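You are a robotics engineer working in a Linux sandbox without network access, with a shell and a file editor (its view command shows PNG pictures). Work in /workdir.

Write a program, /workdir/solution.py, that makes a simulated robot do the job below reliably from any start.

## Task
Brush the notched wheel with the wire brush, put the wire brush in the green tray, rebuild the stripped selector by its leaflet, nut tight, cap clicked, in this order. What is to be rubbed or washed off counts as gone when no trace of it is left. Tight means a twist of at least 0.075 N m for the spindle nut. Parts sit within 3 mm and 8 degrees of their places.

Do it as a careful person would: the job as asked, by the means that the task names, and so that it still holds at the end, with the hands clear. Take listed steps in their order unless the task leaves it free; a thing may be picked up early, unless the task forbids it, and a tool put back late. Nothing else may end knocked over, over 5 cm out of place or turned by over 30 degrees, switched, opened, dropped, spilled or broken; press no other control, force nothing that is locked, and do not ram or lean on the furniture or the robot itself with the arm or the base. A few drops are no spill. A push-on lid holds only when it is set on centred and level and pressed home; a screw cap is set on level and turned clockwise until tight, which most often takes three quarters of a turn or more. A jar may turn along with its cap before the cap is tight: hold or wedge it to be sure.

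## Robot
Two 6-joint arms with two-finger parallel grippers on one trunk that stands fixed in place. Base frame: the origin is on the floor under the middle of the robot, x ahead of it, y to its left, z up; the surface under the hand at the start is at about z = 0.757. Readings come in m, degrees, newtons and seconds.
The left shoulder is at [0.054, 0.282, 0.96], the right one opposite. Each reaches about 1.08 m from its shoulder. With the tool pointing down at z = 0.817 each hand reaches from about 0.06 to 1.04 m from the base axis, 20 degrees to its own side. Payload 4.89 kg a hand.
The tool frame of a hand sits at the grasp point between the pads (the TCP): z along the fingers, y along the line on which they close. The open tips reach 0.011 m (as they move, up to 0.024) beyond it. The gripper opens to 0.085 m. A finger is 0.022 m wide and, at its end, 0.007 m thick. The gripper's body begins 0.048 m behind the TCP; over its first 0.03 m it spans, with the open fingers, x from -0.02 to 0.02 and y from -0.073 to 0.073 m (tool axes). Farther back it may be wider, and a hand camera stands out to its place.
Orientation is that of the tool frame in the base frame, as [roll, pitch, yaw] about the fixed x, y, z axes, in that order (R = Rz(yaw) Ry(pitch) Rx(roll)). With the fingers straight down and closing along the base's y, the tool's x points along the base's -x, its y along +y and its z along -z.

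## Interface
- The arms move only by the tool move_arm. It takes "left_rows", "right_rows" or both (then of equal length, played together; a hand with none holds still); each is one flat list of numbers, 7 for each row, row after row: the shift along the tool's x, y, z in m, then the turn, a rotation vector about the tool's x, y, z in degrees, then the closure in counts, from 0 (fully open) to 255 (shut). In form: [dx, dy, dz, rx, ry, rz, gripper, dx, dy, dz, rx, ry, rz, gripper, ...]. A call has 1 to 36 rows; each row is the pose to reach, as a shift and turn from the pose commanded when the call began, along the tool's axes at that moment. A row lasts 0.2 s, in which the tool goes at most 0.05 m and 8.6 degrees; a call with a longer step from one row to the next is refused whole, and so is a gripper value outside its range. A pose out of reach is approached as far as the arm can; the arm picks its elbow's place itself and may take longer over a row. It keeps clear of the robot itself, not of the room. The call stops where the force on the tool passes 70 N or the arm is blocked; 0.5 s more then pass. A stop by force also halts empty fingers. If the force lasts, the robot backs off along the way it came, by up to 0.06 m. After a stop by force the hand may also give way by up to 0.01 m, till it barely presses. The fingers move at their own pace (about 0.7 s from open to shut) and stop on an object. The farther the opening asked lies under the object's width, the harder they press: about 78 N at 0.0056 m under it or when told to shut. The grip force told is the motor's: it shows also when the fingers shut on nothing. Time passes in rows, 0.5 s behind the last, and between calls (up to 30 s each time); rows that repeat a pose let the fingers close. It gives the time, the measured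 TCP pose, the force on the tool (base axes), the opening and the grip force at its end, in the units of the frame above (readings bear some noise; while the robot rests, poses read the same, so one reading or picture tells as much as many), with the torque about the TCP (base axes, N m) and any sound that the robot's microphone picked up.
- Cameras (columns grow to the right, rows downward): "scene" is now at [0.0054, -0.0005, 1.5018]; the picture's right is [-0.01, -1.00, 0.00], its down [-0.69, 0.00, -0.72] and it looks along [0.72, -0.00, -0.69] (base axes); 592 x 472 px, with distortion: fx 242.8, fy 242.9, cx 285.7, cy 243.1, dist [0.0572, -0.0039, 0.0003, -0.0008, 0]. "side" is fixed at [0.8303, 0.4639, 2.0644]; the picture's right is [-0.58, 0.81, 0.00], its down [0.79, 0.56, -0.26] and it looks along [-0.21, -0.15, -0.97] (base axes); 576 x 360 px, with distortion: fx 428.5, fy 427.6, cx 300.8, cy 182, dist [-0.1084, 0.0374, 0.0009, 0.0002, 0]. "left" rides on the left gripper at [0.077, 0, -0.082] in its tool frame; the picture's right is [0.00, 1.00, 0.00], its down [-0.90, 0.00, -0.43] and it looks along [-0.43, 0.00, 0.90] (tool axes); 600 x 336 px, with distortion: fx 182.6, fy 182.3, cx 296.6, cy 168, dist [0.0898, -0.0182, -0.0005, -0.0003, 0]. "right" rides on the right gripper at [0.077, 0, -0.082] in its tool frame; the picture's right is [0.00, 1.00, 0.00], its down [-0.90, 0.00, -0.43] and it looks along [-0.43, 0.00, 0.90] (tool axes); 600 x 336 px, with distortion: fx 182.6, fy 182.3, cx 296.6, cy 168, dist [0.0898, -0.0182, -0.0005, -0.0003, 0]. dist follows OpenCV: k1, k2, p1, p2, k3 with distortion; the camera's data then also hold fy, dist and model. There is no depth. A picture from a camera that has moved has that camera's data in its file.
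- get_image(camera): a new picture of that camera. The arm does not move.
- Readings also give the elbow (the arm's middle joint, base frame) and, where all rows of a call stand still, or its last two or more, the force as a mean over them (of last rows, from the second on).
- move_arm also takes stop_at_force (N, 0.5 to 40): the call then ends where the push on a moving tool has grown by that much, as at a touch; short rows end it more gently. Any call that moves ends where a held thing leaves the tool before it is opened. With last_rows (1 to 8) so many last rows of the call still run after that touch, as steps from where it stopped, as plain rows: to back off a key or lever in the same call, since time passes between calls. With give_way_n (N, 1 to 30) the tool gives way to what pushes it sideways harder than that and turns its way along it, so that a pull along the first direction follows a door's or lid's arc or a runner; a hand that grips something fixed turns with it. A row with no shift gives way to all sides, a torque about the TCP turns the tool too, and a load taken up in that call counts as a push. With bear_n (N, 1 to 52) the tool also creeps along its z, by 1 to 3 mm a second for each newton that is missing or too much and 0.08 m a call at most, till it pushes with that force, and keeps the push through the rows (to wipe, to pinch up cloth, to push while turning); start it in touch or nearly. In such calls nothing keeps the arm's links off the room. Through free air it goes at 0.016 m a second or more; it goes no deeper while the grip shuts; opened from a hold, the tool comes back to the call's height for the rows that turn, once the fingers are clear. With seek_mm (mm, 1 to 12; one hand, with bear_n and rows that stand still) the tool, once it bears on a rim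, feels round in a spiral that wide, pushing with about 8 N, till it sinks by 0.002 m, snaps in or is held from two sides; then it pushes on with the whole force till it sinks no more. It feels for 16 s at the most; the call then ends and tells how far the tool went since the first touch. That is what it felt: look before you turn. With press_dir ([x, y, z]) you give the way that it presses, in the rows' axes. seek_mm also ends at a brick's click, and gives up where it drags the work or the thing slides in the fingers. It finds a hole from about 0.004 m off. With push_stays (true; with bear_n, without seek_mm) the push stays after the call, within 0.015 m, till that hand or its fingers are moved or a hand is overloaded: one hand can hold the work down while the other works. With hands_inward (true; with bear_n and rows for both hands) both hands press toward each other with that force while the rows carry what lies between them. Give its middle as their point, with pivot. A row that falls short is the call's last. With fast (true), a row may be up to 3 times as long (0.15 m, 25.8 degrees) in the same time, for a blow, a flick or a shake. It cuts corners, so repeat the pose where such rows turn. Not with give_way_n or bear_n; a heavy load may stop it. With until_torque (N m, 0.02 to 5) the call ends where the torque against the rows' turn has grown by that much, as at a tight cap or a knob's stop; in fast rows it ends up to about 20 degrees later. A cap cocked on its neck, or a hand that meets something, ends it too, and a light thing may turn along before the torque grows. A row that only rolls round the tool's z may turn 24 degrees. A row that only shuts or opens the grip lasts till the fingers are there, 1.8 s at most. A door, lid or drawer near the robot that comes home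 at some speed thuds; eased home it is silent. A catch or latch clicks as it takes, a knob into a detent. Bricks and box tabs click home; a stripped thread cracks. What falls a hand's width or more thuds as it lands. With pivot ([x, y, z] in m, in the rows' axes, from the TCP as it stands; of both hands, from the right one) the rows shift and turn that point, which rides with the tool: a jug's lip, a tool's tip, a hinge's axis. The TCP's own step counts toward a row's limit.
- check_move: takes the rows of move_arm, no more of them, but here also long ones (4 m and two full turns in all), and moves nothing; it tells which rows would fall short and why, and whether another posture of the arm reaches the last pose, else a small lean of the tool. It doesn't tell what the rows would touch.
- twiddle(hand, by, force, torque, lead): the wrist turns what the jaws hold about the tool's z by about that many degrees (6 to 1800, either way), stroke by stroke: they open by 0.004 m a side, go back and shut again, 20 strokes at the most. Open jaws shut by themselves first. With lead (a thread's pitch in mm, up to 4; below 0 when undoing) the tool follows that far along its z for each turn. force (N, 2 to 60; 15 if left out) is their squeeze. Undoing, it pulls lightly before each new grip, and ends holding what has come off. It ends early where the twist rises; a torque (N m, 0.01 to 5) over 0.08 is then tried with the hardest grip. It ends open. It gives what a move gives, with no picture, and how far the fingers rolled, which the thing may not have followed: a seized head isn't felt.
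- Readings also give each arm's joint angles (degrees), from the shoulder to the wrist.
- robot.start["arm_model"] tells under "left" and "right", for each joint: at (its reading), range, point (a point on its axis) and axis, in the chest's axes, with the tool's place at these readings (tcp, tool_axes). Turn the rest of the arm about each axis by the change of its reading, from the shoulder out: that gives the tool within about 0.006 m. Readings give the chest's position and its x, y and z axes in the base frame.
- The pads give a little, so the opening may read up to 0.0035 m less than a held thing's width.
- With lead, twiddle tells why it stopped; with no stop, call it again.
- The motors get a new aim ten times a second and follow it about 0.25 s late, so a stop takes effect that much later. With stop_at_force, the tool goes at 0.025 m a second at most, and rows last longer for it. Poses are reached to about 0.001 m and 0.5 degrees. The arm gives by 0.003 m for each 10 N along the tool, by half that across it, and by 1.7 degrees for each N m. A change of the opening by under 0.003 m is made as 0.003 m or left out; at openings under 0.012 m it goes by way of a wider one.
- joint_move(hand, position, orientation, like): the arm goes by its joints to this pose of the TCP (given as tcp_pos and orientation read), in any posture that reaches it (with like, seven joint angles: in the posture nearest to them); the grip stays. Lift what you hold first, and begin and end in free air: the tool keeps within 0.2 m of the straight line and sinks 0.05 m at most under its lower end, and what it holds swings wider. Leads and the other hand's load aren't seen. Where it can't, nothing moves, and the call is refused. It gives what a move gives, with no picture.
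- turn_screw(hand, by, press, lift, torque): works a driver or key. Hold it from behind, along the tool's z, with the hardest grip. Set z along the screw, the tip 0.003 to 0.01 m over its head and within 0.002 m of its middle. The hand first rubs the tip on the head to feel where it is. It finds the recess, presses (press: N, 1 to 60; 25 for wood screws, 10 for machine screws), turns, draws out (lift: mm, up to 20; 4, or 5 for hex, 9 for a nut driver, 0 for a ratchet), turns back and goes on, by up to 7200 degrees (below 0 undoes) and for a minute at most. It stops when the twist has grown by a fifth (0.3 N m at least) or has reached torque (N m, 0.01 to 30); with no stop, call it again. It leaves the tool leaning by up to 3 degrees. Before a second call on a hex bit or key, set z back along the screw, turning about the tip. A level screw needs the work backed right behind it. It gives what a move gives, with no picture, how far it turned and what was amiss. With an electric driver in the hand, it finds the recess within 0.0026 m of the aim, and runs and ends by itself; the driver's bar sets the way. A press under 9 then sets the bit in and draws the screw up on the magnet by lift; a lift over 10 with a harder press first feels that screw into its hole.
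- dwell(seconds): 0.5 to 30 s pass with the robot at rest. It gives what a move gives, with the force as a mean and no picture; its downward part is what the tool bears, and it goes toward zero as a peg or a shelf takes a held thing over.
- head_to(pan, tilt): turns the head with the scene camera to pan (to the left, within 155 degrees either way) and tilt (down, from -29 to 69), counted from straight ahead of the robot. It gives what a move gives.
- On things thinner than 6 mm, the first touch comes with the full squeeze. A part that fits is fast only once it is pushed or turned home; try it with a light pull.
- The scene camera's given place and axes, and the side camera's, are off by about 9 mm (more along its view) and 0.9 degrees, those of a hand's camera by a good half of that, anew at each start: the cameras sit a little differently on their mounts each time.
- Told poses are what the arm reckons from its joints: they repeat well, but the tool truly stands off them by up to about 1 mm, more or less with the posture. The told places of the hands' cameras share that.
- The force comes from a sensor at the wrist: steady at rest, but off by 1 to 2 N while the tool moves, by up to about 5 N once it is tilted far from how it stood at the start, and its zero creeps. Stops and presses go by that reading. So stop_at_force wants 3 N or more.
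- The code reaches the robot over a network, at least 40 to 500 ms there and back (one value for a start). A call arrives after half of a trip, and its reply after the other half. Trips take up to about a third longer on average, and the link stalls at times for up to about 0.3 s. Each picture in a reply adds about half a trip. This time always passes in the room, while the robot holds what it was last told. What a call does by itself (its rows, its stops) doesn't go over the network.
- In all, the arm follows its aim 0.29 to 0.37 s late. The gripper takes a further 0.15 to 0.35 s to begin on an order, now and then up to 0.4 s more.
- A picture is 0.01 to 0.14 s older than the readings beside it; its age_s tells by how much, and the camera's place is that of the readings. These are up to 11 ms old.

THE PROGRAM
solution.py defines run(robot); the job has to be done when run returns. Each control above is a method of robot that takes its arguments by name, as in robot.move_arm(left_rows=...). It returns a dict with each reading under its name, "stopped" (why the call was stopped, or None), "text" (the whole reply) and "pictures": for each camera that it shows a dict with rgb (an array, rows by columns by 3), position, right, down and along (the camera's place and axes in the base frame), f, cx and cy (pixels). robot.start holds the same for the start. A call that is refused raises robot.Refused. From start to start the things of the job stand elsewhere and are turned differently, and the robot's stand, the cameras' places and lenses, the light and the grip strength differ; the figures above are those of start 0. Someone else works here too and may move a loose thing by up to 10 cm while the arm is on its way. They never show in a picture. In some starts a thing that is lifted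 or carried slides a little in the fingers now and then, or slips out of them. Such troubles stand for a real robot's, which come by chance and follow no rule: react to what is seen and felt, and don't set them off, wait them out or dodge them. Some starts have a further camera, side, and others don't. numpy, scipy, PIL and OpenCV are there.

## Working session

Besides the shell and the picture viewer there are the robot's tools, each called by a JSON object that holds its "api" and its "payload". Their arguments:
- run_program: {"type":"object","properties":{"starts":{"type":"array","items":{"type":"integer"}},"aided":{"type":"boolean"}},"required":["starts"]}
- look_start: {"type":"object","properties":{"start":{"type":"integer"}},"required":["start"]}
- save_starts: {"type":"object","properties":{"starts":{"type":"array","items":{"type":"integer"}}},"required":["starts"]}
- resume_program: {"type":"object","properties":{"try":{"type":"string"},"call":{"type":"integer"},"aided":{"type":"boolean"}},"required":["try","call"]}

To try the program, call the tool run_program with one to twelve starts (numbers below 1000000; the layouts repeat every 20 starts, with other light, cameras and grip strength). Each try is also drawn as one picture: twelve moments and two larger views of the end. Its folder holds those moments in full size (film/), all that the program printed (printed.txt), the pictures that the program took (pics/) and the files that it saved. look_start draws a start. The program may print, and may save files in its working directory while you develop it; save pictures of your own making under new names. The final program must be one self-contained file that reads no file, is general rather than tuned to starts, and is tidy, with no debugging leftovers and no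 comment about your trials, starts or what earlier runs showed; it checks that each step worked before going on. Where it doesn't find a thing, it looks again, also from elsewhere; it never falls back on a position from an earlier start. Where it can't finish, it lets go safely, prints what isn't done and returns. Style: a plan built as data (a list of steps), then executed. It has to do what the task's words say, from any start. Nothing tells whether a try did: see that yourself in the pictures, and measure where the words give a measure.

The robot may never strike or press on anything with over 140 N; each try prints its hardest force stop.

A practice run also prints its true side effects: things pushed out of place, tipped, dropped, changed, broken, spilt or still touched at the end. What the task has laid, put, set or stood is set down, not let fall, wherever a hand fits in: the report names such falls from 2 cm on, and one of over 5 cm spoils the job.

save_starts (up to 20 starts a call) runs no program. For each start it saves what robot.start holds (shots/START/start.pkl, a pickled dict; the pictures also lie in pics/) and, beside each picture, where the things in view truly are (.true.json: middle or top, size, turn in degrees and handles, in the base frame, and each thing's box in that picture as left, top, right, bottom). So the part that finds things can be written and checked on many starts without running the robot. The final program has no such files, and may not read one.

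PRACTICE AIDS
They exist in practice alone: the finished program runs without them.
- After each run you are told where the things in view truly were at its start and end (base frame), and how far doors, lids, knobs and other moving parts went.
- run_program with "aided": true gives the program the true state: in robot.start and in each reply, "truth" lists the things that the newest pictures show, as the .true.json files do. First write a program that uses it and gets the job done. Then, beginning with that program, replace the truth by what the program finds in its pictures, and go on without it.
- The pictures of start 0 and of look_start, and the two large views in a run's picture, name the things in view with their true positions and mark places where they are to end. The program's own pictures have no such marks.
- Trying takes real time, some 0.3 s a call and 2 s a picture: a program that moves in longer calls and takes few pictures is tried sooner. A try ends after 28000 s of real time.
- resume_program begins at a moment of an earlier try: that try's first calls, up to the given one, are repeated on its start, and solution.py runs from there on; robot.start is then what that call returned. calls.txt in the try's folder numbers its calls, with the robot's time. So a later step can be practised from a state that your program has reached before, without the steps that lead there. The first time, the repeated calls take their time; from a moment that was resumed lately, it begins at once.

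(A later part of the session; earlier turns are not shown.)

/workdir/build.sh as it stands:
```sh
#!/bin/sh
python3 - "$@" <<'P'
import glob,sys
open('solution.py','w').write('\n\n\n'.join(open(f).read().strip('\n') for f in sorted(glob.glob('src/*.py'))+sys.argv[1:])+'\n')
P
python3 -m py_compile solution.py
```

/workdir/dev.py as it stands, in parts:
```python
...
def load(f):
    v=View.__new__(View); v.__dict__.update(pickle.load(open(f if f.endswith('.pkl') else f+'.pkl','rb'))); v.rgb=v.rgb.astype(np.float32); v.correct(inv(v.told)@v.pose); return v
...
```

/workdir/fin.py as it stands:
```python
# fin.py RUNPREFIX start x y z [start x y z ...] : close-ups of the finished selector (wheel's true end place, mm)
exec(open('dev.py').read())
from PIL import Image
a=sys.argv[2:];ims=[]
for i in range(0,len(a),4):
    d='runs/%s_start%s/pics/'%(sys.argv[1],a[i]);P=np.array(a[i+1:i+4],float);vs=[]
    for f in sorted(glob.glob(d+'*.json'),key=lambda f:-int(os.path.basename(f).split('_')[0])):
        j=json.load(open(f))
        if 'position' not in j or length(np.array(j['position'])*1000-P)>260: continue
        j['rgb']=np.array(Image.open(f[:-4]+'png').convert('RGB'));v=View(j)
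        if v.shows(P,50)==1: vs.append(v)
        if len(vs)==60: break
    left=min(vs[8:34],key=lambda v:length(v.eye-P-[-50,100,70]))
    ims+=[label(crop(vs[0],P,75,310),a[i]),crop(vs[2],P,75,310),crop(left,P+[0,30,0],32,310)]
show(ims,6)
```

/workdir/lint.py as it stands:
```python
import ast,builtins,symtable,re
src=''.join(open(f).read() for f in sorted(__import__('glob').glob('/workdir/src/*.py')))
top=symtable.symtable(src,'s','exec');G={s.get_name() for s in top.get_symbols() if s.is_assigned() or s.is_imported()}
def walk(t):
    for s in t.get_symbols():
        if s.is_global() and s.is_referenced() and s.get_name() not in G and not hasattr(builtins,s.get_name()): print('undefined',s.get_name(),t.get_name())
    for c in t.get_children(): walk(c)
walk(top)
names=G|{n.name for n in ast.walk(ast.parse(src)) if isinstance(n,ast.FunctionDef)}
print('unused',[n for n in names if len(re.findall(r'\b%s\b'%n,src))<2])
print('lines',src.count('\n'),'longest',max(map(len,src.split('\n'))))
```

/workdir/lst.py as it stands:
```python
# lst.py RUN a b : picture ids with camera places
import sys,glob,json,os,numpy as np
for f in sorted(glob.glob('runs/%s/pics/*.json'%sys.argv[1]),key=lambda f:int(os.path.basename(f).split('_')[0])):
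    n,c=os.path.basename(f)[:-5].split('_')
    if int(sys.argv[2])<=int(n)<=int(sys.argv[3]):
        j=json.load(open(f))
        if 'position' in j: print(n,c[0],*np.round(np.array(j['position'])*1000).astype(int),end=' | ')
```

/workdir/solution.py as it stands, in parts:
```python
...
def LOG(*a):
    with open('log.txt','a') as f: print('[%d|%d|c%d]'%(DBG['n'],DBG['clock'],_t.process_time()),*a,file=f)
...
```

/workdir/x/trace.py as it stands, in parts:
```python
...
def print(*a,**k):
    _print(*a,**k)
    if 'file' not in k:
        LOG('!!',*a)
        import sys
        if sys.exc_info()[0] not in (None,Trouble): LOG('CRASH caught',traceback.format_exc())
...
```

```bash
cd /workdir && for r in runs/03[5-8]_start* runs/058_start603; do echo -n "${r:5} "; grep STATE $r/log.txt | tail -1 | grep -o "leve [^|]*\|whee [^|]*\|spin [^|]*" | awk '{printf "%s %s %s | ",$1,$3,$4}'; echo; done; ./build.sh && python3 lint.py && cp solution.py bak/solution059.py && mkdir -p bak/src059 && cp src/*.py bak/src059/; grep -c "LOG(\|cfg\|pickle" solution.py
```

```text
035_start40 
035_start41 whee y-1 t0 | spin y0 t0 | leve y0 t3 | 
035_start43 whee y-1 t0 | spin y-1 t0 | leve y1 t2 | 
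035_start48 whee y0 t0 | spin y-1 t0 | leve y3 t2 | 
035_start54 whee y0 t0 | spin y0 t0 | leve y2 t2 | 
035_start56 whee y-1 t0 | spin y-2 t0 | leve y2 t2 | 
036_start40 
037_start60 whee y0 t0 | spin y-2 t0 | leve y2 t2 | 
037_start62 whee y-1 t0 | spin y0 t0 | leve y0 t4 | 
037_start63 whee y-1 t0 | spin y-1 t0 | leve y1 t3 | 
037_start65 whee y-1 t0 | spin y-1 t0 | leve y2 t2 | 
037_start66 whee y0 t0 | spin y-1 t0 | leve y2 t2 | 
037_start67 whee y-1 t0 | spin y-3 t0 | leve y2 t2 | 
038_start69 whee y-1 t0 | spin y-1 t0 | leve y-2 t4 | 
038_start70 whee y-1 t0 | spin y-1 t0 | leve y2 t2 | 
038_start71 whee y0 t0 | spin y-1 t0 | leve y1 t2 | 
038_start72 whee y0 t0 | spin y0 t0 | leve y-2 t4 | 
038_start73 whee y-1 t0 | spin y-2 t0 | leve y1 t3 | 
038_start83 whee y-1 t0 | spin y-1 t0 | leve y2 t2 | 
058_start603 whee y-3 t1 | spin y-3 t1 | leve y1 t5 | 
unused []
lines 2621 longest 120
0
```

{"api": "run_program", "payload": {"starts": [603,702,705,708,709,713]}}

```text
start 603: the program ran to its end; ended at 1958 s after 996 calls; force stops 0; side effects: none; picture: runs/059_start603/film.png
truly, at the start (base frame, m): wire brush middle [0.929, -0.037, 0.771], turned 17.0 degrees; notched wheel middle [0.735, 0.131, 0.782], turned 90.0 degrees; green tray top [0.693, -0.242, 0.761], turned -77.0 degrees; shift arm middle [0.585, 0.365, 0.77], turned -177.0 degrees; selector spindle middle [0.742, 0.055, 0.797], turned -90.0 degrees; lever spring middle [0.797, 0.45, 0.764], turned -85.0 degrees; detent lever middle [0.577, 0.238, 0.765], turned -160.0 degrees; brass shoe middle [0.63, 0.26, 0.771], turned 89.0 degrees; cable adjuster middle [0.638, 0.06, 0.771], turned 0.0 degrees; cable adjuster middle [0.637, -0.001, 0.771], turned 0.0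 degrees; spindle nut middle [0.671, 0.335, 0.77], turned 129.0 degrees; black pivot cap middle [0.691, 0.421, 0.771], turned -155.0 degrees; selector housing middle [0.734, 0.254, 0.809], turned -90.0 degrees; selector parts board middle [0.69, 0.245, 0.771], turned -90.0 degrees; green tray middle [0.693, -0.242, 0.764], turned -77.0 degrees; piston middle [0.599, -0.465, 0.787], turned -60.0 degrees
truly, at the end (base frame, m): wire brush middle [0.693, -0.241, 0.775], turned -76.0 degrees; notched wheel middle [0.732, 0.254, 0.836], turned -91.0 degrees; green tray top [0.693, -0.241, 0.761], turned -77.0 degrees; shift arm middle [0.712, 0.254, 0.799], turned -91.0 degrees; lever spring middle [0.758, 0.295, 0.831], turned -23.0 degrees; detent lever middle [0.746, 0.295, 0.837], turned -90.0 degrees; brass shoe middle [0.686, 0.255, 0.803], turned 90.0 degrees; cable adjuster middle [0.762, 0.195, 0.832], turned -2.0 degrees; cable adjuster middle [0.741, 0.195, 0.832], turned -1.0 degrees; spindle nut middle [0.732, 0.254, 0.849], turned 80.0 degrees; black pivot cap middle [0.757, 0.296, 0.851], turned -174.0 degrees; piston middle [0.599, -0.465, 0.787], turned -60.0 degrees; stator plate middle [0.584, -0.55, 0.767], turned -80.0 degrees; grease tin lid middle [0.518, -0.795, 0.805], turned -90.0 degrees
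truly, parts that move: roller lever turns from 0 (shut) to 18 (open) degrees: 0 at the start, 0 to 0 on the way, 0 at the end; selector wheel turns from -36 (shut) to 36 (open) degrees: 0 at the start, 0 to 0 on the way, 0 at the end; degreaser spray trigger turns from 0 (shut) to 20 (open) degrees: -0 at the start, -0 to -0 on the way, -0 at the end; lever roller turns from 0 (shut) to 360 (open) degrees: 0 at the start, 0 to 0 on the way, 0 at the end
put on the brass shoe: the brass shoe slipped from the fingers
All steps are done.

start 702: the program ran to its end; ended at 1485 s after 889 calls; force stops 0; side effects: none; picture: runs/059_start702/film.png
truly, at the start (base frame, m): wire brush middle [0.889, -0.198, 0.771], turned 148.0 degrees; notched wheel middle [0.672, 0.014, 0.782], turned 84.0 degrees; green tray top [0.608, -0.346, 0.761], turned -79.0 degrees; shift arm middle [0.574, 0.184, 0.775], turned -50.0 degrees; selector spindle middle [0.67, -0.064, 0.797], turned -96.0 degrees; lever spring middle [0.519, 0.012, 0.763], turned -20.0 degrees; detent lever middle [0.753, 0.313, 0.771], turned 158.0 degrees; brass shoe middle [0.561, 0.441, 0.762], turned 166.0 degrees; cable adjuster middle [0.565, -0.048, 0.771], turned -6.0 degrees; cable adjuster middle [0.558, -0.11, 0.771], turned -6.0 degrees; spindle nut middle [0.658, 0.292, 0.77], turned 146.0 degrees; black pivot cap middle [0.643, 0.373, 0.77], turned 65.0 degrees; green tray middle [0.608, -0.346, 0.763], turned -79.0 degrees; selector housing middle [0.684, 0.139, 0.809], turned -96.0 degrees; selector parts board middle [0.639, 0.134, 0.77], turned -96.0 degrees; selector wheel middle [0.929, 0.323, 0.805], turned to 0.0 degrees (shut -36.0, open 36.0)
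truly, at the end (base frame, m): wire brush middle [0.608, -0.346, 0.775], turned 102.0 degrees; notched wheel middle [0.682, 0.138, 0.837], turned -98.0 degrees; green tray top [0.608, -0.346, 0.761], turned -79.0 degrees; shift arm middle [0.662, 0.141, 0.799], turned -96.0 degrees; selector spindle middle [0.683, 0.139, 0.821], turned -98.0 degrees; lever spring middle [0.713, 0.178, 0.832], turned 39.0 degrees; detent lever middle [0.701, 0.179, 0.837], turned -98.0 degrees; brass shoe middle [0.636, 0.144, 0.803], turned 83.0 degrees; cable adjuster middle [0.706, 0.076, 0.833], turned -9.0 degrees; cable adjuster middle [0.684, 0.078, 0.833], turned -8.0 degrees; spindle nut middle [0.683, 0.139, 0.85], turned 56.0 degrees; black pivot cap middle [0.713, 0.178, 0.852], turned 49.0 degrees; piston middle [0.47, -0.562, 0.786], turned -66.0 degrees; stator plate middle [0.445, -0.644, 0.767], turned -86.0 degrees; green tray middle [0.608, -0.346, 0.763], turned -79.0 degrees
truly, parts that move: selector wheel turns from -36 (shut) to 36 (open) degrees: 0 at the start, 0 to 0 on the way, 0 at the end; degreaser spray trigger turns from 0 (shut) to 20 (open) degrees: -0 at the start, -0 to -0 on the way, -0 at the end; roller lever turns from 0 (shut) to 18 (open) degrees: 0.1 at the start, 0.1 to 0.1 on the way, 0.1 at the end; lever roller turns from 0 (shut) to 360 (open) degrees: 0.2 at the start, 0.2 to 0.2 on the way, 0.2 at the end
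All steps are done.

start 705: the program ran to its end; ended at 1747 s after 924 calls; force stops 0; side effects: none; picture: runs/059_start705/film.png
truly, at the start (base frame, m): wire brush middle [0.866, -0.458, 0.778], turned 141.0 degrees; notched wheel middle [0.732, -0.193, 0.789], turned 78.0 degrees; green tray top [0.608, -0.547, 0.768], turned -99.0 degrees; shift arm middle [0.64, -0.132, 0.782], turned 73.0 degrees; selector spindle middle [0.723, -0.267, 0.803], turned -102.0 degrees; lever spring middle [0.848, 0.213, 0.771], turned 177.0 degrees; detent lever middle [0.749, 0.232, 0.77], turned 111.0 degrees; brass shoe middle [0.808, 0.092, 0.778], turned -76.0 degrees; cable adjuster middle [0.624, -0.242, 0.778], turned -12.0 degrees; cable adjuster middle [0.612, -0.3, 0.778], turned -12.0 degrees; spindle nut middle [0.758, 0.084, 0.777], turned 136.0 degrees; black pivot cap middle [0.784, 0.134, 0.778], turned -44.0 degrees; green tray middle [0.608, -0.547, 0.771], turned -99.0 degrees; piston middle [0.475, -0.751, 0.795], turned -72.0 degrees; selector parts board middle [0.712, -0.075, 0.778], turned -102.0 degrees; selector housing middle [0.756, -0.075, 0.815], turned -102.0 degrees
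truly, at the end (base frame, m): wire brush middle [0.608, -0.548, 0.782], turned 81.0 degrees; notched wheel middle [0.754, -0.074, 0.842], turned -102.0 degrees; green tray top [0.608, -0.547, 0.768], turned -99.0 degrees; shift arm middle [0.735, -0.069, 0.805], turned -101.0 degrees; selector spindle middle [0.754, -0.074, 0.826], turned -101.0 degrees; lever spring middle [0.786, -0.039, 0.836], turned 157.0 degrees; detent lever middle [0.775, -0.037, 0.842], turned -98.0 degrees; brass shoe middle [0.71, -0.064, 0.809], turned -101.0 degrees; cable adjuster middle [0.771, -0.136, 0.837], turned -14.0 degrees; cable adjuster middle [0.751, -0.132, 0.837], turned -12.0 degrees; spindle nut middle [0.754, -0.074, 0.854], turned -90.0 degrees; black pivot cap middle [0.786, -0.038, 0.856], turned -45.0 degrees; green tray middle [0.608, -0.547, 0.771], turned -99.0 degrees; piston middle [0.475, -0.751, 0.795], turned -72.0 degrees
truly, parts that move: roller lever turns from 0 (shut) to 18 (open) degrees: 0 at the start, 0 to 0 on the way, 0 at the end; selector wheel turns from -36 (shut) to 36 (open) degrees: 0 at the start, 0 to 0 on the way, 0 at the end; degreaser spray trigger turns from 0 (shut) to 20 (open) degrees: -0 at the start, -0 to -0 on the way, -0 at the end; lever roller turns from 0 (shut) to 360 (open) degrees: 0 at the start, 0 to 0 on the way, 0 at the end
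All steps are done.

start 708: the program ran to its end; ended at 1574 s after 856 calls; force stops 0; side effects: none; picture: runs/059_start708/film.png
truly, at the start (base frame, m): wire brush middle [0.792, 0.027, 0.781], turned 78.0 degrees; notched wheel middle [0.575, 0.127, 0.789], turned 1.0 degrees; green tray top [0.556, -0.259, 0.77], turned -81.0 degrees; shift arm middle [0.47, 0.031, 0.779], turned -18.0 degrees; selector spindle middle [0.641, 0.053, 0.807], turned -87.0 degrees; lever spring middle [0.65, 0.38, 0.781], turned 97.0 degrees; detent lever middle [0.47, 0.217, 0.775], turned -45.0 degrees; brass shoe middle [0.571, 0.447, 0.78], turned -89.0 degrees; cable adjuster middle [0.533, 0.051, 0.78], turned 3.0 degrees; cable adjuster middle [0.537, -0.013, 0.78], turned 3.0 degrees; spindle nut middle [0.553, 0.326, 0.779], turned -169.0 degrees; black pivot cap middle [0.508, 0.433, 0.78], turned -148.0 degrees; selector wheel middle [0.829, 0.481, 0.813], turned to 0.0 degrees (shut -36.0, open 36.0); selector housing middle [0.619, 0.258, 0.819], turned -87.0 degrees; roller lever middle [0.829, 0.528, 0.82], turned to 0.1 degrees (shut 0.0, open 18.0); green tray middle [0.556, -0.259, 0.773], turned -81.0 degrees
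truly, at the end (base frame, m): wire brush middle [0.556, -0.26, 0.785], turned -81.0 degrees; notched wheel middle [0.618, 0.257, 0.848], turned -87.0 degrees; green tray top [0.556, -0.259, 0.77], turned -81.0 degrees; shift arm middle [0.597, 0.256, 0.809], turned -88.0 degrees; detent lever middle [0.63, 0.3, 0.848], turned -84.0 degrees; cable adjuster middle [0.652, 0.198, 0.843], turned 2.0 degrees; cable adjuster middle [0.631, 0.197, 0.843], turned 3.0 degrees; piston middle [0.528, -0.469, 0.794], turned -57.0 degrees; stator plate middle [0.519, -0.555, 0.777], turned -77.0 degrees; grease tin lid middle [0.469, -0.803, 0.812], turned -87.0 degrees
truly, parts that move: selector wheel turns from -36 (shut) to 36 (open) degrees: 0 at the start, 0 to 0 on the way, 0 at the end; roller lever turns from 0 (shut) to 18 (open) degrees: 0.1 at the start, 0.1 to 0.1 on the way, 0.1 at the end; degreaser spray trigger turns from 0 (shut) to 20 (open) degrees: -0 at the start, -0 to -0 on the way, -0 at the end; lever roller turns from 0 (shut) to 360 (open) degrees: 0.1 at the start, 0.1 to 0.1 on the way, 0.1 at the end
All steps are done.

start 709: the program ran to its end; ended at 1775 s after 838 calls; force stops 0; side effects: none; picture: runs/059_start709/film.png
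truly, at the start (base frame, m): wire brush middle [0.823, -0.085, 0.767], turned -175.0 degrees; notched wheel middle [0.696, 0.069, 0.77], turned 162.0 degrees; green tray top [0.539, -0.298, 0.757], turned -104.0 degrees; shift arm middle [0.63, 0.364, 0.77], turned -28.0 degrees; selector spindle middle [0.639, -0.004, 0.792], turned -94.0 degrees; lever spring middle [0.7, 0.364, 0.768], turned 2.0 degrees; detent lever middle [0.722, 0.488, 0.758], turned 141.0 degrees; brass shoe middle [0.63, 0.477, 0.766], turned -53.0 degrees; cable adjuster middle [0.536, 0.008, 0.767], turned -4.0 degrees; cable adjuster middle [0.532, -0.053, 0.767], turned -4.0 degrees; spindle nut middle [0.642, 0.299, 0.766], turned 154.0 degrees; black pivot cap middle [0.558, 0.335, 0.766], turned 76.0 degrees; green tray middle [0.539, -0.298, 0.76], turned -104.0 degrees; selector housing middle [0.645, 0.194, 0.804], turned -94.0 degrees; selector parts board middle [0.601, 0.188, 0.766], turned -94.0 degrees; piston middle [0.461, -0.514, 0.782], turned -64.0 degrees
truly, at the end (base frame, m): wire brush middle [0.538, -0.298, 0.771], turned -104.0 degrees; notched wheel middle [0.644, 0.193, 0.831], turned -96.0 degrees; green tray top [0.539, -0.298, 0.757], turned -104.0 degrees; shift arm middle [0.623, 0.195, 0.794], turned -94.0 degrees; selector spindle middle [0.644, 0.193, 0.816], turned -95.0 degrees; brass shoe middle [0.599, 0.196, 0.798], turned -97.0 degrees; cable adjuster middle [0.669, 0.133, 0.827], turned -5.0 degrees; cable adjuster middle [0.648, 0.134, 0.827], turned -5.0 degrees; piston middle [0.461, -0.514, 0.782], turned -64.0 degrees; stator plate middle [0.44, -0.598, 0.763], turned 96.0 degrees; degreaser spray trigger middle [0.795, -0.714,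 0.978], turned to -0.0 degrees (shut 0.0, open 20.0); parts wash pan middle [0.585, -0.744, 0.791], turned -94.0 degrees
truly, parts that move: degreaser spray trigger turns from 0 (shut) to 20 (open) degrees: -0 at the start, -0 to -0 on the way, -0 at the end; roller lever turns from 0 (shut) to 18 (open) degrees: 0 at the start, 0 to 0 on the way, 0 at the end; selector wheel turns from -36 (shut) to 36 (open) degrees: 0 at the start, 0 to 0 on the way, 0 at the end; lever roller turns from 0 (shut) to 360 (open) degrees: 0 at the start, 0 to 0 on the way, 0 at the end
All steps are done.

start 713: the program ran to its end; ended at 1618 s after 877 calls; force stops 0; side effects: none; picture: runs/059_start713/film.png
truly, at the start (base frame, m): wire brush middle [0.793, -0.252, 0.784], turned 71.0 degrees; notched wheel middle [0.605, -0.07, 0.794], turned 84.0 degrees; green tray top [0.573, -0.44, 0.773], turned -75.0 degrees; shift arm middle [0.572, -0.19, 0.787], turned 111.0 degrees; selector spindle middle [0.627, -0.15, 0.809], turned -91.0 degrees; lever spring middle [0.543, -0.003, 0.784], turned 97.0 degrees; detent lever middle [0.471, 0.178, 0.775], turned -33.0 degrees; brass shoe middle [0.572, 0.156, 0.783], turned 15.0 degrees; cable adjuster middle [0.523, -0.143, 0.783], turned -1.0 degrees; cable adjuster middle [0.522, -0.205, 0.783], turned -1.0 degrees; spindle nut middle [0.606, 0.169, 0.783], turned -83.0 degrees; black pivot cap middle [0.52, 0.222, 0.783], turned -140.0 degrees; selector housing middle [0.623, 0.05, 0.821], turned -91.0 degrees; green tray middle [0.573, -0.44, 0.776], turned -75.0 degrees; selector parts board middle [0.579, 0.041, 0.783], turned -91.0 degrees; selector wheel middle [0.851, 0.255, 0.819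], turned to 0.0 degrees (shut -36.0, open 36.0)
truly, at the end (base frame, m): wire brush middle [0.572, -0.442, 0.788], turned -75.0 degrees; notched wheel middle [0.622, 0.049, 0.849], turned -92.0 degrees; green tray top [0.573, -0.441, 0.774], turned -75.0 degrees; shift arm middle [0.602, 0.051, 0.811], turned -93.0 degrees; selector spindle middle [0.622, 0.05, 0.833], turned -92.0 degrees; lever spring middle [0.648, 0.091, 0.843], turned 129.0 degrees; detent lever middle [0.637, 0.09, 0.849], turned -90.0 degrees; brass shoe middle [0.577, 0.051, 0.815], turned 86.0 degrees; cable adjuster middle [0.65, -0.01, 0.844], turned -3.0 degrees; cable adjuster middle [0.63, -0.01, 0.844], turned -2.0 degrees; spindle nut middle [0.622, 0.049, 0.862], turned -85.0 degrees; black pivot cap middle [0.648, 0.091, 0.863], turned -140.0 degrees; gear selector leaflet middle [0.622, 0.663, 0.904], turned -104.0 degrees; piston middle [0.474, -0.667, 0.799], turned -61.0 degrees; green tray middle [0.573, -0.441, 0.776], turned -75.0 degrees; stator plate middle [0.457, -0.751, 0.779], turned -81.0 degrees
truly, parts that move: selector wheel turns from -36 (shut) to 36 (open) degrees: 0 at the start, 0 to 0 on the way, 0 at the end; roller lever turns from 0 (shut) to 18 (open) degrees: 0.1 at the start, 0.1 to 0.1 on the way, 0.1 at the end; lever roller turns from 0 (shut) to 360 (open) degrees: 0.2 at the start, 0.2 to 0.2 on the way, 0.2 at the end; degreaser spray trigger turns from 0 (shut) to 20 (open) degrees: -0 at the start, -0 to -0 on the way, -0 at the end
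All steps are done.
```

```bash
cd /workdir && python3 fin.py 059 603 732 254 836 702 682 138 837 705 754 -74 842 708 618 257 848 709 644 193 831 713 622 49 849
```

```text
(no output)
```

View /workdir/v/a.png

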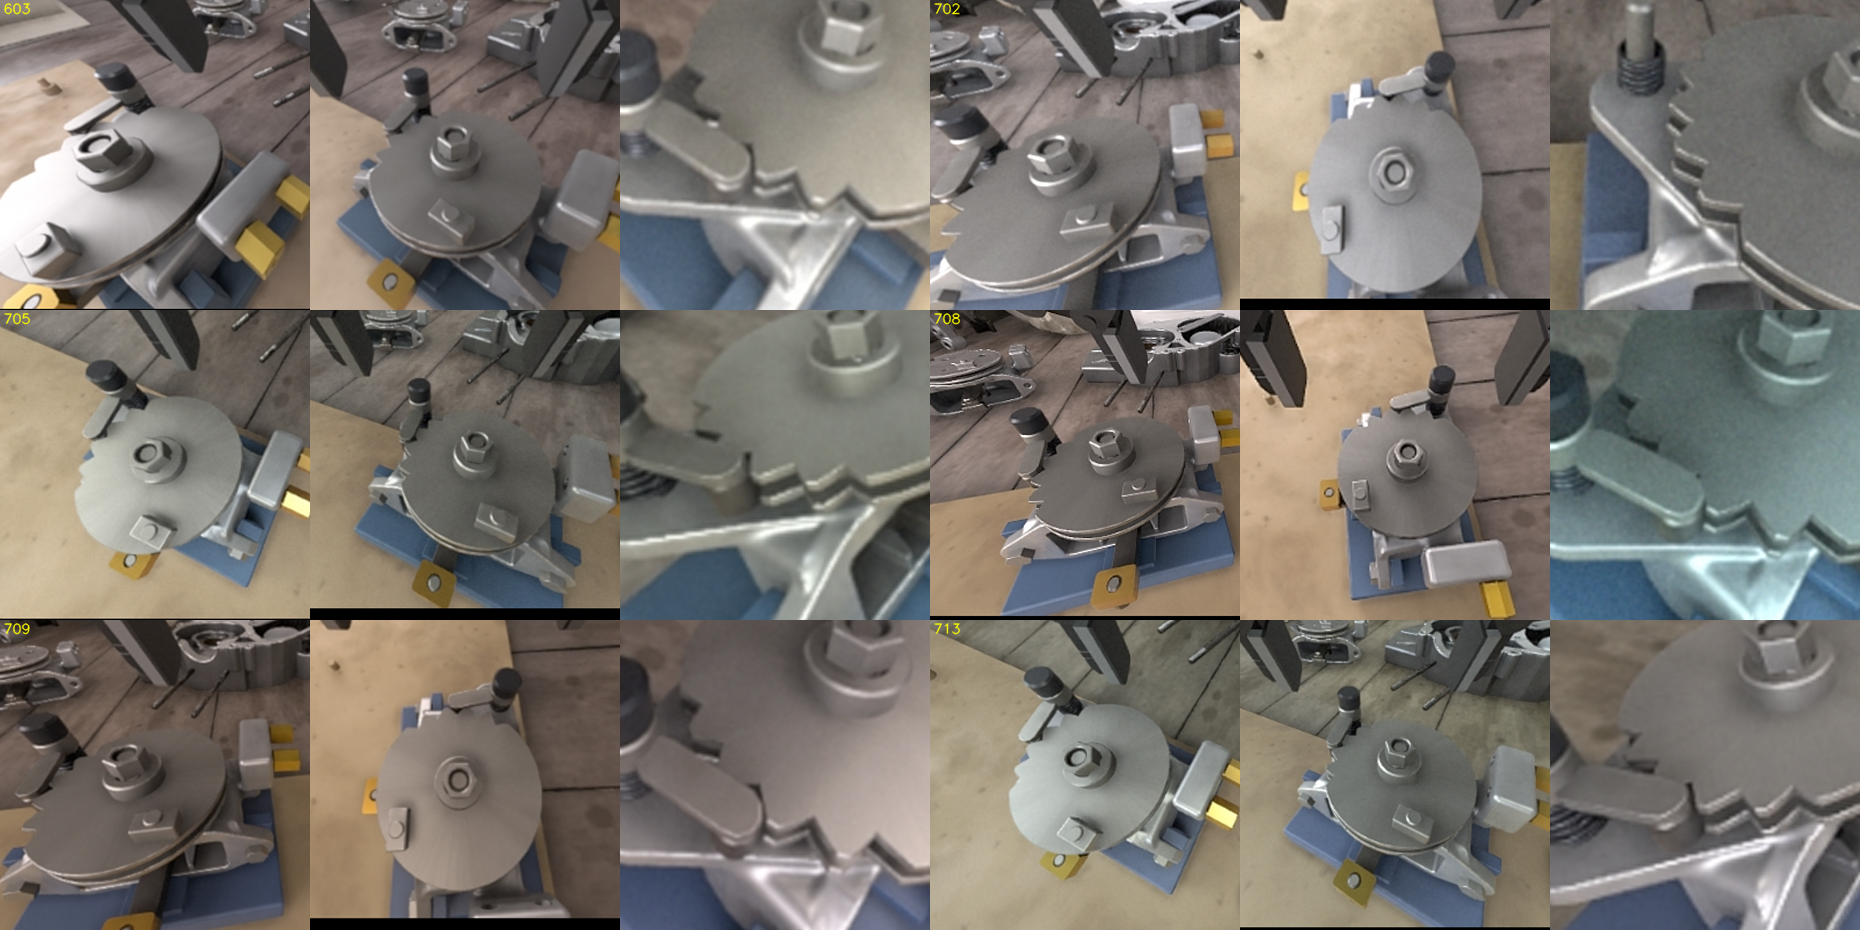

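{"api": "run_program", "payload": {"starts": [714,716,719,703,701,700]}}

```text
start 714: the program ran to its end; ended at 1673 s after 888 calls; force stops 0; side effects: none; picture: runs/060_start714/film.png
truly, at the start (base frame, m): wire brush middle [0.847, -0.148, 0.768], turned 66.0 degrees; notched wheel middle [0.651, -0.064, 0.776], turned -164.0 degrees; green tray top [0.616, -0.442, 0.758], turned -96.0 degrees; shift arm middle [0.628, 0.093, 0.772], turned -104.0 degrees; selector spindle middle [0.71, -0.127, 0.794], turned -94.0 degrees; lever spring middle [0.728, 0.386, 0.761], turned 129.0 degrees; detent lever middle [0.667, 0.395, 0.76], turned -48.0 degrees; brass shoe middle [0.661, 0.241, 0.768], turned 18.0 degrees; cable adjuster middle [0.607, -0.115, 0.768], turned -4.0 degrees; cable adjuster middle [0.602, -0.176, 0.768], turned -4.0 degrees; spindle nut middle [0.718, 0.258, 0.767], turned 17.0 degrees; black pivot cap middle [0.67, 0.296, 0.768], turned 37.0 degrees; green tray middle [0.616, -0.442, 0.761], turned -96.0 degrees; selector housing middle [0.717, 0.071, 0.805], turned -94.0 degrees
truly, at the end (base frame, m): 
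truly, parts that move: roller lever turns from 0 (shut) to 18 (open) degrees: 0 at the start, 0 to 0 on the way, 0 at the end; selector wheel turns from -36 (shut) to 36 (open) degrees: 0 at the start, 0 to 0 on the way, 0 at the end; lever roller turns from 0 (shut) to 360 (open) degrees: 0.1 at the start, 0.1 to 0.1 on the way, 0.1 at the end
All steps are done.

start 716: the program ran to its end; ended at 1651 s after 913 calls; force stops 0; side effects: none; picture: runs/060_start716/film.png
truly, at the start (base frame, m): wire brush middle [0.817, -0.229, 0.777], turned 56.0 degrees; notched wheel middle [0.626, -0.052, 0.784], turned -180.0 degrees; green tray top [0.587, -0.397, 0.766], turned -83.0 degrees; shift arm middle [0.539, -0.051, 0.78], turned -33.0 degrees; selector spindle middle [0.689, -0.109, 0.803], turned -93.0 degrees; lever spring middle [0.733, 0.308, 0.777], turned 141.0 degrees; detent lever middle [0.543, 0.156, 0.768], turned -173.0 degrees; brass shoe middle [0.549, 0.363, 0.771], turned 177.0 degrees; cable adjuster middle [0.582, -0.099, 0.776], turned -3.0 degrees; cable adjuster middle [0.578, -0.162, 0.776], turned -3.0 degrees; spindle nut middle [0.686, 0.229, 0.775], turned 134.0 degrees; black pivot cap middle [0.647, 0.254, 0.776], turned 48.0 degrees; selector housing middle [0.692, 0.096, 0.815], turned -93.0 degrees; green tray middle [0.587, -0.397, 0.769], turned -83.0 degrees; selector parts board middle [0.646, 0.089, 0.776], turned -93.0 degrees
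truly, at the end (base frame, m): 
truly, parts that move: roller lever turns from 0 (shut) to 18 (open) degrees: 0.1 at the start, 0.1 to 0.1 on the way, 0.1 at the end; selector wheel turns from -36 (shut) to 36 (open) degrees: 0 at the start, 0 to 0 on the way, 0 at the end; lever roller turns from 0 (shut) to 360 (open) degrees: 0.2 at the start, 0.2 to 0.2 on the way, 0.2 at the end
All steps are done.

start 719: the program ran to its end; ended at 1909 s after 1052 calls; force stops 0; side effects: none; picture: runs/060_start719/film.png
truly, at the start (base frame, m): wire brush middle [0.927, 0.032, 0.765], turned 87.0 degrees; notched wheel middle [0.756, 0.165, 0.775], turned -88.0 degrees; green tray top [0.722, -0.23, 0.754], turned -94.0 degrees; shift arm middle [0.54, 0.374, 0.76], turned -154.0 degrees; selector spindle middle [0.74, 0.086, 0.79], turned -85.0 degrees; lever spring middle [0.591, 0.479, 0.765], turned -13.0 degrees; detent lever middle [0.536, 0.512, 0.755], turned -73.0 degrees; brass shoe middle [0.596, 0.514, 0.764], turned -86.0 degrees; cable adjuster middle [0.636, 0.081, 0.764], turned 5.0 degrees; cable adjuster middle [0.641, 0.02, 0.764], turned 5.0 degrees; spindle nut middle [0.642, 0.411, 0.763], turned 42.0 degrees; black pivot cap middle [0.682, 0.559, 0.764], turned -97.0 degrees; selector housing middle [0.713, 0.284, 0.802], turned -85.0 degrees; selector parts board middle [0.67, 0.271, 0.764], turned -85.0 degrees; green tray middle [0.722, -0.23, 0.757], turned -94.0 degrees
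truly, at the end (base frame, m): wire brush middle [0.721, -0.233, 0.768], turned 85.0 degrees; notched wheel middle [0.712, 0.283, 0.83], turned -86.0 degrees; green tray top [0.722, -0.23, 0.754], turned -94.0 degrees; shift arm middle [0.692, 0.283, 0.792], turned -86.0 degrees; detent lever middle [0.722, 0.326, 0.83], turned -83.0 degrees; cable adjuster middle [0.747, 0.228, 0.825], turned 4.0 degrees; cable adjuster middle [0.726, 0.226, 0.825], turned 5.0 degrees; piston middle [0.647, -0.445, 0.779], turned -55.0 degrees; stator plate middle [0.64, -0.531, 0.761], turned -75.0 degrees; grease tin lid middle [0.598, -0.781, 0.796], turned -85.0 degrees
truly, parts that move: roller lever turns from 0 (shut) to 18 (open) degrees: 0.1 at the start, 0.1 to 0.1 on the way, 0.1 at the end; selector wheel turns from -36 (shut) to 36 (open) degrees: 0 at the start, 0 to 0 on the way, 0 at the end; lever roller turns from 0 (shut) to 360 (open) degrees: 0.2 at the start, 0.2 to 0.2 on the way, 0.2 at the end; degreaser spray trigger turns from 0 (shut) to 20 (open) degrees: -0 at the start, -0 to -0 on the way, -0 at the end
All steps are done.

start 703: the program ran to its end; ended at 2358 s after 1099 calls; force stops 0; side effects: none; picture: runs/060_start703/film.png
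truly, at the start (base frame, m): wire brush middle [0.929, -0.037, 0.771], turned 17.0 degrees; notched wheel middle [0.735, 0.131, 0.782], turned 90.0 degrees; green tray top [0.693, -0.242, 0.761], turned -77.0 degrees; shift arm middle [0.584, 0.364, 0.77], turned -175.0 degrees; selector spindle middle [0.742, 0.055, 0.797], turned -90.0 degrees; lever spring middle [0.797, 0.45, 0.764], turned -85.0 degrees; detent lever middle [0.576, 0.24, 0.765], turned -155.0 degrees; brass shoe middle [0.63, 0.26, 0.771], turned 89.0 degrees; cable adjuster middle [0.638, 0.06, 0.771], turned 0.0 degrees; cable adjuster middle [0.637, -0.001, 0.771], turned 0.0 degrees; spindle nut middle [0.671, 0.335, 0.77], turned 129.0 degrees; black pivot cap middle [0.691, 0.421, 0.771], turned -155.0 degrees; green tray middle [0.693, -0.242, 0.764], turned -77.0 degrees; selector housing middle [0.734, 0.254, 0.809], turned -90.0 degrees; selector parts board middle [0.69, 0.245, 0.771], turned -90.0 degrees; piston middle [0.599, -0.465, 0.787], turned -60.0 degrees
truly, at the end (base frame, m): wire brush middle [0.693, -0.242, 0.775], turned -77.0 degrees; notched wheel middle [0.732, 0.254, 0.836], turned -92.0 degrees; green tray top [0.693, -0.242, 0.761], turned -77.0 degrees; shift arm middle [0.712, 0.255, 0.799], turned -90.0 degrees; selector spindle middle [0.732, 0.254, 0.821], turned -92.0 degrees; lever spring middle [0.757, 0.296, 0.831], turned -22.0 degrees; detent lever middle [0.746, 0.295, 0.837], turned -88.0 degrees; brass shoe middle [0.686, 0.255, 0.802], turned 87.0 degrees; cable adjuster middle [0.741, 0.195, 0.832], turned -23.0 degrees; cable adjuster middle [0.762, 0.195, 0.832], turned -1.0 degrees; spindle nut middle [0.732, 0.254, 0.849], turned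 78.0 degrees; black pivot cap middle [0.757, 0.296, 0.851], turned -163.0 degrees; piston middle [0.599, -0.465, 0.787], turned -60.0 degrees; stator plate middle [0.584, -0.55, 0.767], turned -80.0 degrees; grease tin lid middle [0.518, -0.795, 0.805], turned -90.0 degrees
truly, parts that move: roller lever turns from 0 (shut) to 18 (open) degrees: 0 at the start, 0 to 0 on the way, 0 at the end; selector wheel turns from -36 (shut) to 36 (open) degrees: 0 at the start, 0 to 0 on the way, 0 at the end; degreaser spray trigger turns from 0 (shut) to 20 (open) degrees: -0 at the start, -0 to -0 on the way, -0 at the end; lever roller turns from 0 (shut) to 360 (open) degrees: 0 at the start, 0 to 0 on the way, 0 at the end
plug in the back cable adjuster: the cable adjuster has rolled in the fingers
plug in the back cable adjuster: the cable adjuster slipped from the fingers
plug in the front cable adjuster: the cable adjuster has rolled in the fingers
All steps are done.

start 701: the program ran to its end; ended at 1880 s after 934 calls; force stops 0; side effects: none; picture: runs/060_start701/film.png
truly, at the start (base frame, m): wire brush middle [0.915, -0.22, 0.78], turned 59.0 degrees; notched wheel middle [0.773, -0.078, 0.791], turned 81.0 degrees; green tray top [0.685, -0.463, 0.769], turned -92.0 degrees; shift arm middle [0.643, -0.042, 0.783], turned -79.0 degrees; selector spindle middle [0.767, -0.157, 0.806], turned -99.0 degrees; lever spring middle [0.873, 0.13, 0.772], turned 13.0 degrees; detent lever middle [0.79, 0.373, 0.771], turned 2.0 degrees; brass shoe middle [0.702, 0.086, 0.779], turned -58.0 degrees; cable adjuster middle [0.661, -0.135, 0.78], turned -9.0 degrees; cable adjuster middle [0.651, -0.198, 0.78], turned -9.0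 degrees; spindle nut middle [0.832, 0.187, 0.779], turned 10.0 degrees; black pivot cap middle [0.795, 0.25, 0.779], turned -45.0 degrees; selector parts board middle [0.745, 0.046, 0.779], turned -99.0 degrees; selector housing middle [0.791, 0.048, 0.818], turned -99.0 degrees; green tray middle [0.685, -0.463, 0.772], turned -92.0 degrees
truly, at the end (base frame, m): wire brush middle [0.686, -0.464, 0.784], turned -91.0 degrees; notched wheel middle [0.79, 0.048, 0.847], turned -100.0 degrees; green tray top [0.685, -0.463, 0.769], turned -92.0 degrees; shift arm middle [0.769, 0.052, 0.808], turned -100.0 degrees; detent lever middle [0.811, 0.089, 0.848], turned -98.0 degrees; brass shoe middle [0.744, 0.056, 0.812], turned -100.0 degrees; cable adjuster middle [0.811, -0.017, 0.843], turned -10.0 degrees; cable adjuster middle [0.789, -0.013, 0.843], turned -11.0 degrees; spindle nut middle [0.79, 0.048, 0.86], turned -170.0 degrees; black pivot cap middle [0.822, 0.087, 0.862], turned -45.0 degrees; piston middle [0.545, -0.641, 0.794], turned -69.0 degrees; stator plate middle [0.517, -0.723, 0.775], turned -89.0 degrees; green tray middle [0.685, -0.463, 0.772], turned -92.0 degrees
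truly, parts that move: roller lever turns from 0 (shut) to 18 (open) degrees: 0.1 at the start, 0.1 to 0.1 on the way, 0.1 at the end; selector wheel turns from -36 (shut) to 36 (open) degrees: 0 at the start, 0 to 0 on the way, 0 at the end; lever roller turns from 0 (shut) to 360 (open) degrees: 0.2 at the start, 0.2 to 0.2 on the way, 0.2 at the end; degreaser spray trigger turns from 0 (shut) to 20 (open) degrees: -0 at the start, -0 to -0 on the way, -0 at the end
brush the notched wheel: the wire brush slipped from the fingers
All steps are done.

start 700: the program ran to its end; ended at 1771 s after 926 calls; force stops 0; side effects: none; picture: runs/060_start700/film.png
truly, at the start (base frame, m): wire brush middle [0.933, -0.044, 0.772], turned 99.0 degrees; notched wheel middle [0.73, 0.054, 0.783], turned 92.0 degrees; green tray top [0.682, -0.328, 0.761], turned -81.0 degrees; shift arm middle [0.591, 0.217, 0.776], turned 29.0 degrees; selector spindle middle [0.74, -0.026, 0.799], turned -88.0 degrees; lever spring middle [0.659, 0.444, 0.773], turned 132.0 degrees; detent lever middle [0.75, 0.412, 0.772], turned -177.0 degrees; brass shoe middle [0.598, 0.114, 0.771], turned 14.0 degrees; cable adjuster middle [0.63, -0.026, 0.772], turned 2.0 degrees; cable adjuster middle [0.632, -0.09, 0.772], turned 2.0 degrees; spindle nut middle [0.658, 0.345, 0.771], turned 174.0 degrees; black pivot cap middle [0.731, 0.367, 0.771], turned 23.0 degrees; green tray middle [0.682, -0.328, 0.764], turned -81.0 degrees; selector housing middle [0.723, 0.183, 0.811], turned -88.0 degrees; selector parts board middle [0.677, 0.171, 0.771], turned -88.0 degrees
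truly, at the end (base frame, m): wire brush middle [0.684, -0.322, 0.776], turned 99.0 degrees; notched wheel middle [0.722, 0.183, 0.841], turned -89.0 degrees; green tray top [0.682, -0.328, 0.761], turned -81.0 degrees; shift arm middle [0.7, 0.183, 0.801], turned -89.0 degrees; selector spindle middle [0.722, 0.184, 0.824], turned -89.0 degrees; lever spring middle [0.747, 0.229, 0.835], turned 179.0 degrees; detent lever middle [0.735, 0.228, 0.841], turned -87.0 degrees; brass shoe middle [0.673, 0.183, 0.805], turned 90.0 degrees; cable adjuster middle [0.733, 0.122, 0.836], turned 6.0 degrees; cable adjuster middle [0.755, 0.123, 0.836], turned 1.0 degrees; spindle nut middle [0.722, 0.184, 0.854], turned 156.0 degrees; black pivot cap middle [0.746, 0.229, 0.856], turned 18.0 degrees; piston middle [0.615, -0.541, 0.787], turned -58.0 degrees; stator plate middle [0.603, -0.627, 0.767], turned -78.0 degrees
truly, parts that move: roller lever turns from 0 (shut) to 18 (open) degrees: 0 at the start, 0 to 0 on the way, 0 at the end; selector wheel turns from -36 (shut) to 36 (open) degrees: 0 at the start, 0 to 0 on the way, 0 at the end; degreaser spray trigger turns from 0 (shut) to 20 (open) degrees: -0 at the start, -0 to -0 on the way, -0 at the end; lever roller turns from 0 (shut) to 360 (open) degrees: 0.1 at the start, 0.1 to 0.1 on the way, 0.1 at the end
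plug in the front cable adjuster: the cable adjuster has rolled in the fingers
All steps are done.
```

```bash
cd /workdir && python3 fin.py 060 714 716 71 833 716 691 96 843 719 712 283 830 703 732 254 836 701 790 48 847 700 722 183 841; ls runs/060_start703/pics | sort -n | tail -1; python3 lst.py 060_start703 1080 1200; for r in runs/03[5-8]_start*; do echo -n "${r:5} "; grep STATE $r/log.txt | tail -1 | grep -o "adju [^|]*" | tr '\n' '|'; echo; done; python3 - <<'EOF'
import json,glob
for f in glob.glob('/workdir/shots/3/pics/*.true.json'):
    for t in json.load(open(f))['things']:
        if 'adjuster' in t['name']: print(t)
EOF
```

```text
1161_right.png
1081 l 688 105 970 | 1092 r 438 37 871 | 1094 r 432 -47 861 | 1096 r 507 -79 870 | 1098 r 500 -5 891 | 1102 l 640 205 948 | 1104 l 726 132 947 | 1106 l 820 194 946 | 1108 l 730 242 967 | 1111 l 436 44 891 | 1117 l 688 107 971 | 1120 l 688 88 924 | 1129 l 710 266 922 | 1131 l 651 207 922 | 1133 l 691 133 922 | 1135 l 731 196 922 | 1147 r 592 -100 957 | 1149 r 498 -256 957 | 1151 r 614 -393 958 | 1153 r 671 -241 956 | 1155 r 598 -106 969 | 1157 r 499 -258 967 | 1159 r 616 -397 968 | 1161 r 673 -246 968 | 035_start40 
035_start41 adju 63,9,70 y88 t93 |adju 63,31,69 y89 t94 |
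035_start43 adju 62,31,70 y89 t94 |adju 62,9,70 y88 t93 |
035_start48 adju 63,31,70 y88 t93 |adju 63,10,70 y89 t93 |
035_start54 adju 62,32,70 y89 t93 |adju 63,10,70 y89 t93 |
035_start56 adju 63,31,70 y89 t94 |adju 63,9,70 y75 t94 |
036_start40 
037_start60 adju 62,31,70 y90 t93 |adju 63,9,70 y89 t93 |
037_start62 adju 63,32,70 y88 t93 |adju 64,10,70 y89 t94 |
037_start63 adju 62,9,70 y88 t93 |adju 64,31,70 y89 t95 |
037_start65 adju 63,32,69 y88 t94 |adju 62,9,69 y87 t93 |
037_start66 adju 62,32,69 y89 t94 |adju 63,10,69 y89 t93 |
037_start67 adju 63,32,69 y88 t93 |adju 65,10,69 y89 t94 |
038_start69 adju 63,31,69 y87 t93 |adju 63,9,69 y87 t93 |
038_start70 adju 62,31,70 y89 t94 |adju 63,9,70 y89 t93 |
038_start71 adju 64,32,70 y88 t94 |adju 66,9,69 y89 t95 |
038_start72 adju 63,32,69 y88 t93 |adju 63,10,69 y88 t93 |
038_start73 adju 63,31,70 y89 t93 |adju 63,9,70 y89 t93 |
038_start83 adju 62,31,70 y89 t94 |adju 62,9,70 y88 t93 |
{'name': 'cable adjuster', 'centre': [0.638, 0.06, 0.771], 'size': [0.012, 0.01, 0.027], 'yaw': 0.0, 'tilt': 90, 'foot_top_z': [0.766, 0.776]}
{'name': 'cable adjuster', 'centre': [0.637, -0.001, 0.771], 'size': [0.012, 0.01, 0.027], 'yaw': 0.0, 'tilt': 90, 'foot_top_z': [0.766, 0.776]}
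{'name': 'cable adjuster', 'centre': [0.638, 0.06, 0.771], 'size': [0.012, 0.01, 0.027], 'yaw': 0.0, 'tilt': 90, 'foot_top_z': [0.766, 0.776]}
{'name': 'cable adjuster', 'centre': [0.637, -0.001, 0.771], 'size': [0.012, 0.01, 0.027], 'yaw': 0.0, 'tilt': 90, 'foot_top_z': [0.766, 0.776]}
{'name': 'cable adjuster', 'centre': [0.638, 0.06, 0.771], 'size': [0.012, 0.01, 0.027], 'yaw': 0.0, 'tilt': 90, 'foot_top_z': [0.766, 0.776], 'box': [401, 169, 416, 174]}
{'name': 'cable adjuster', 'centre': [0.637, -0.001, 0.771], 'size': [0.012, 0.01, 0.027], 'yaw': 0.0, 'tilt': 90, 'foot_top_z': [0.766, 0.776], 'box': [371, 169, 385, 174]}
{'name': 'cable adjuster', 'centre': [0.638, 0.06, 0.771], 'size': [0.012, 0.01, 0.027], 'yaw': 0.0, 'tilt': 90, 'foot_top_z': [0.766, 0.776], 'box': [202, 183, 216, 188]}
{'name': 'cable adjuster', 'centre': [0.637, -0.001, 0.771], 'size': [0.012, 0.01, 0.027], 'yaw': 0.0, 'tilt': 90, 'foot_top_z': [0.766, 0.776], 'box': [173, 183, 188, 188]}
```

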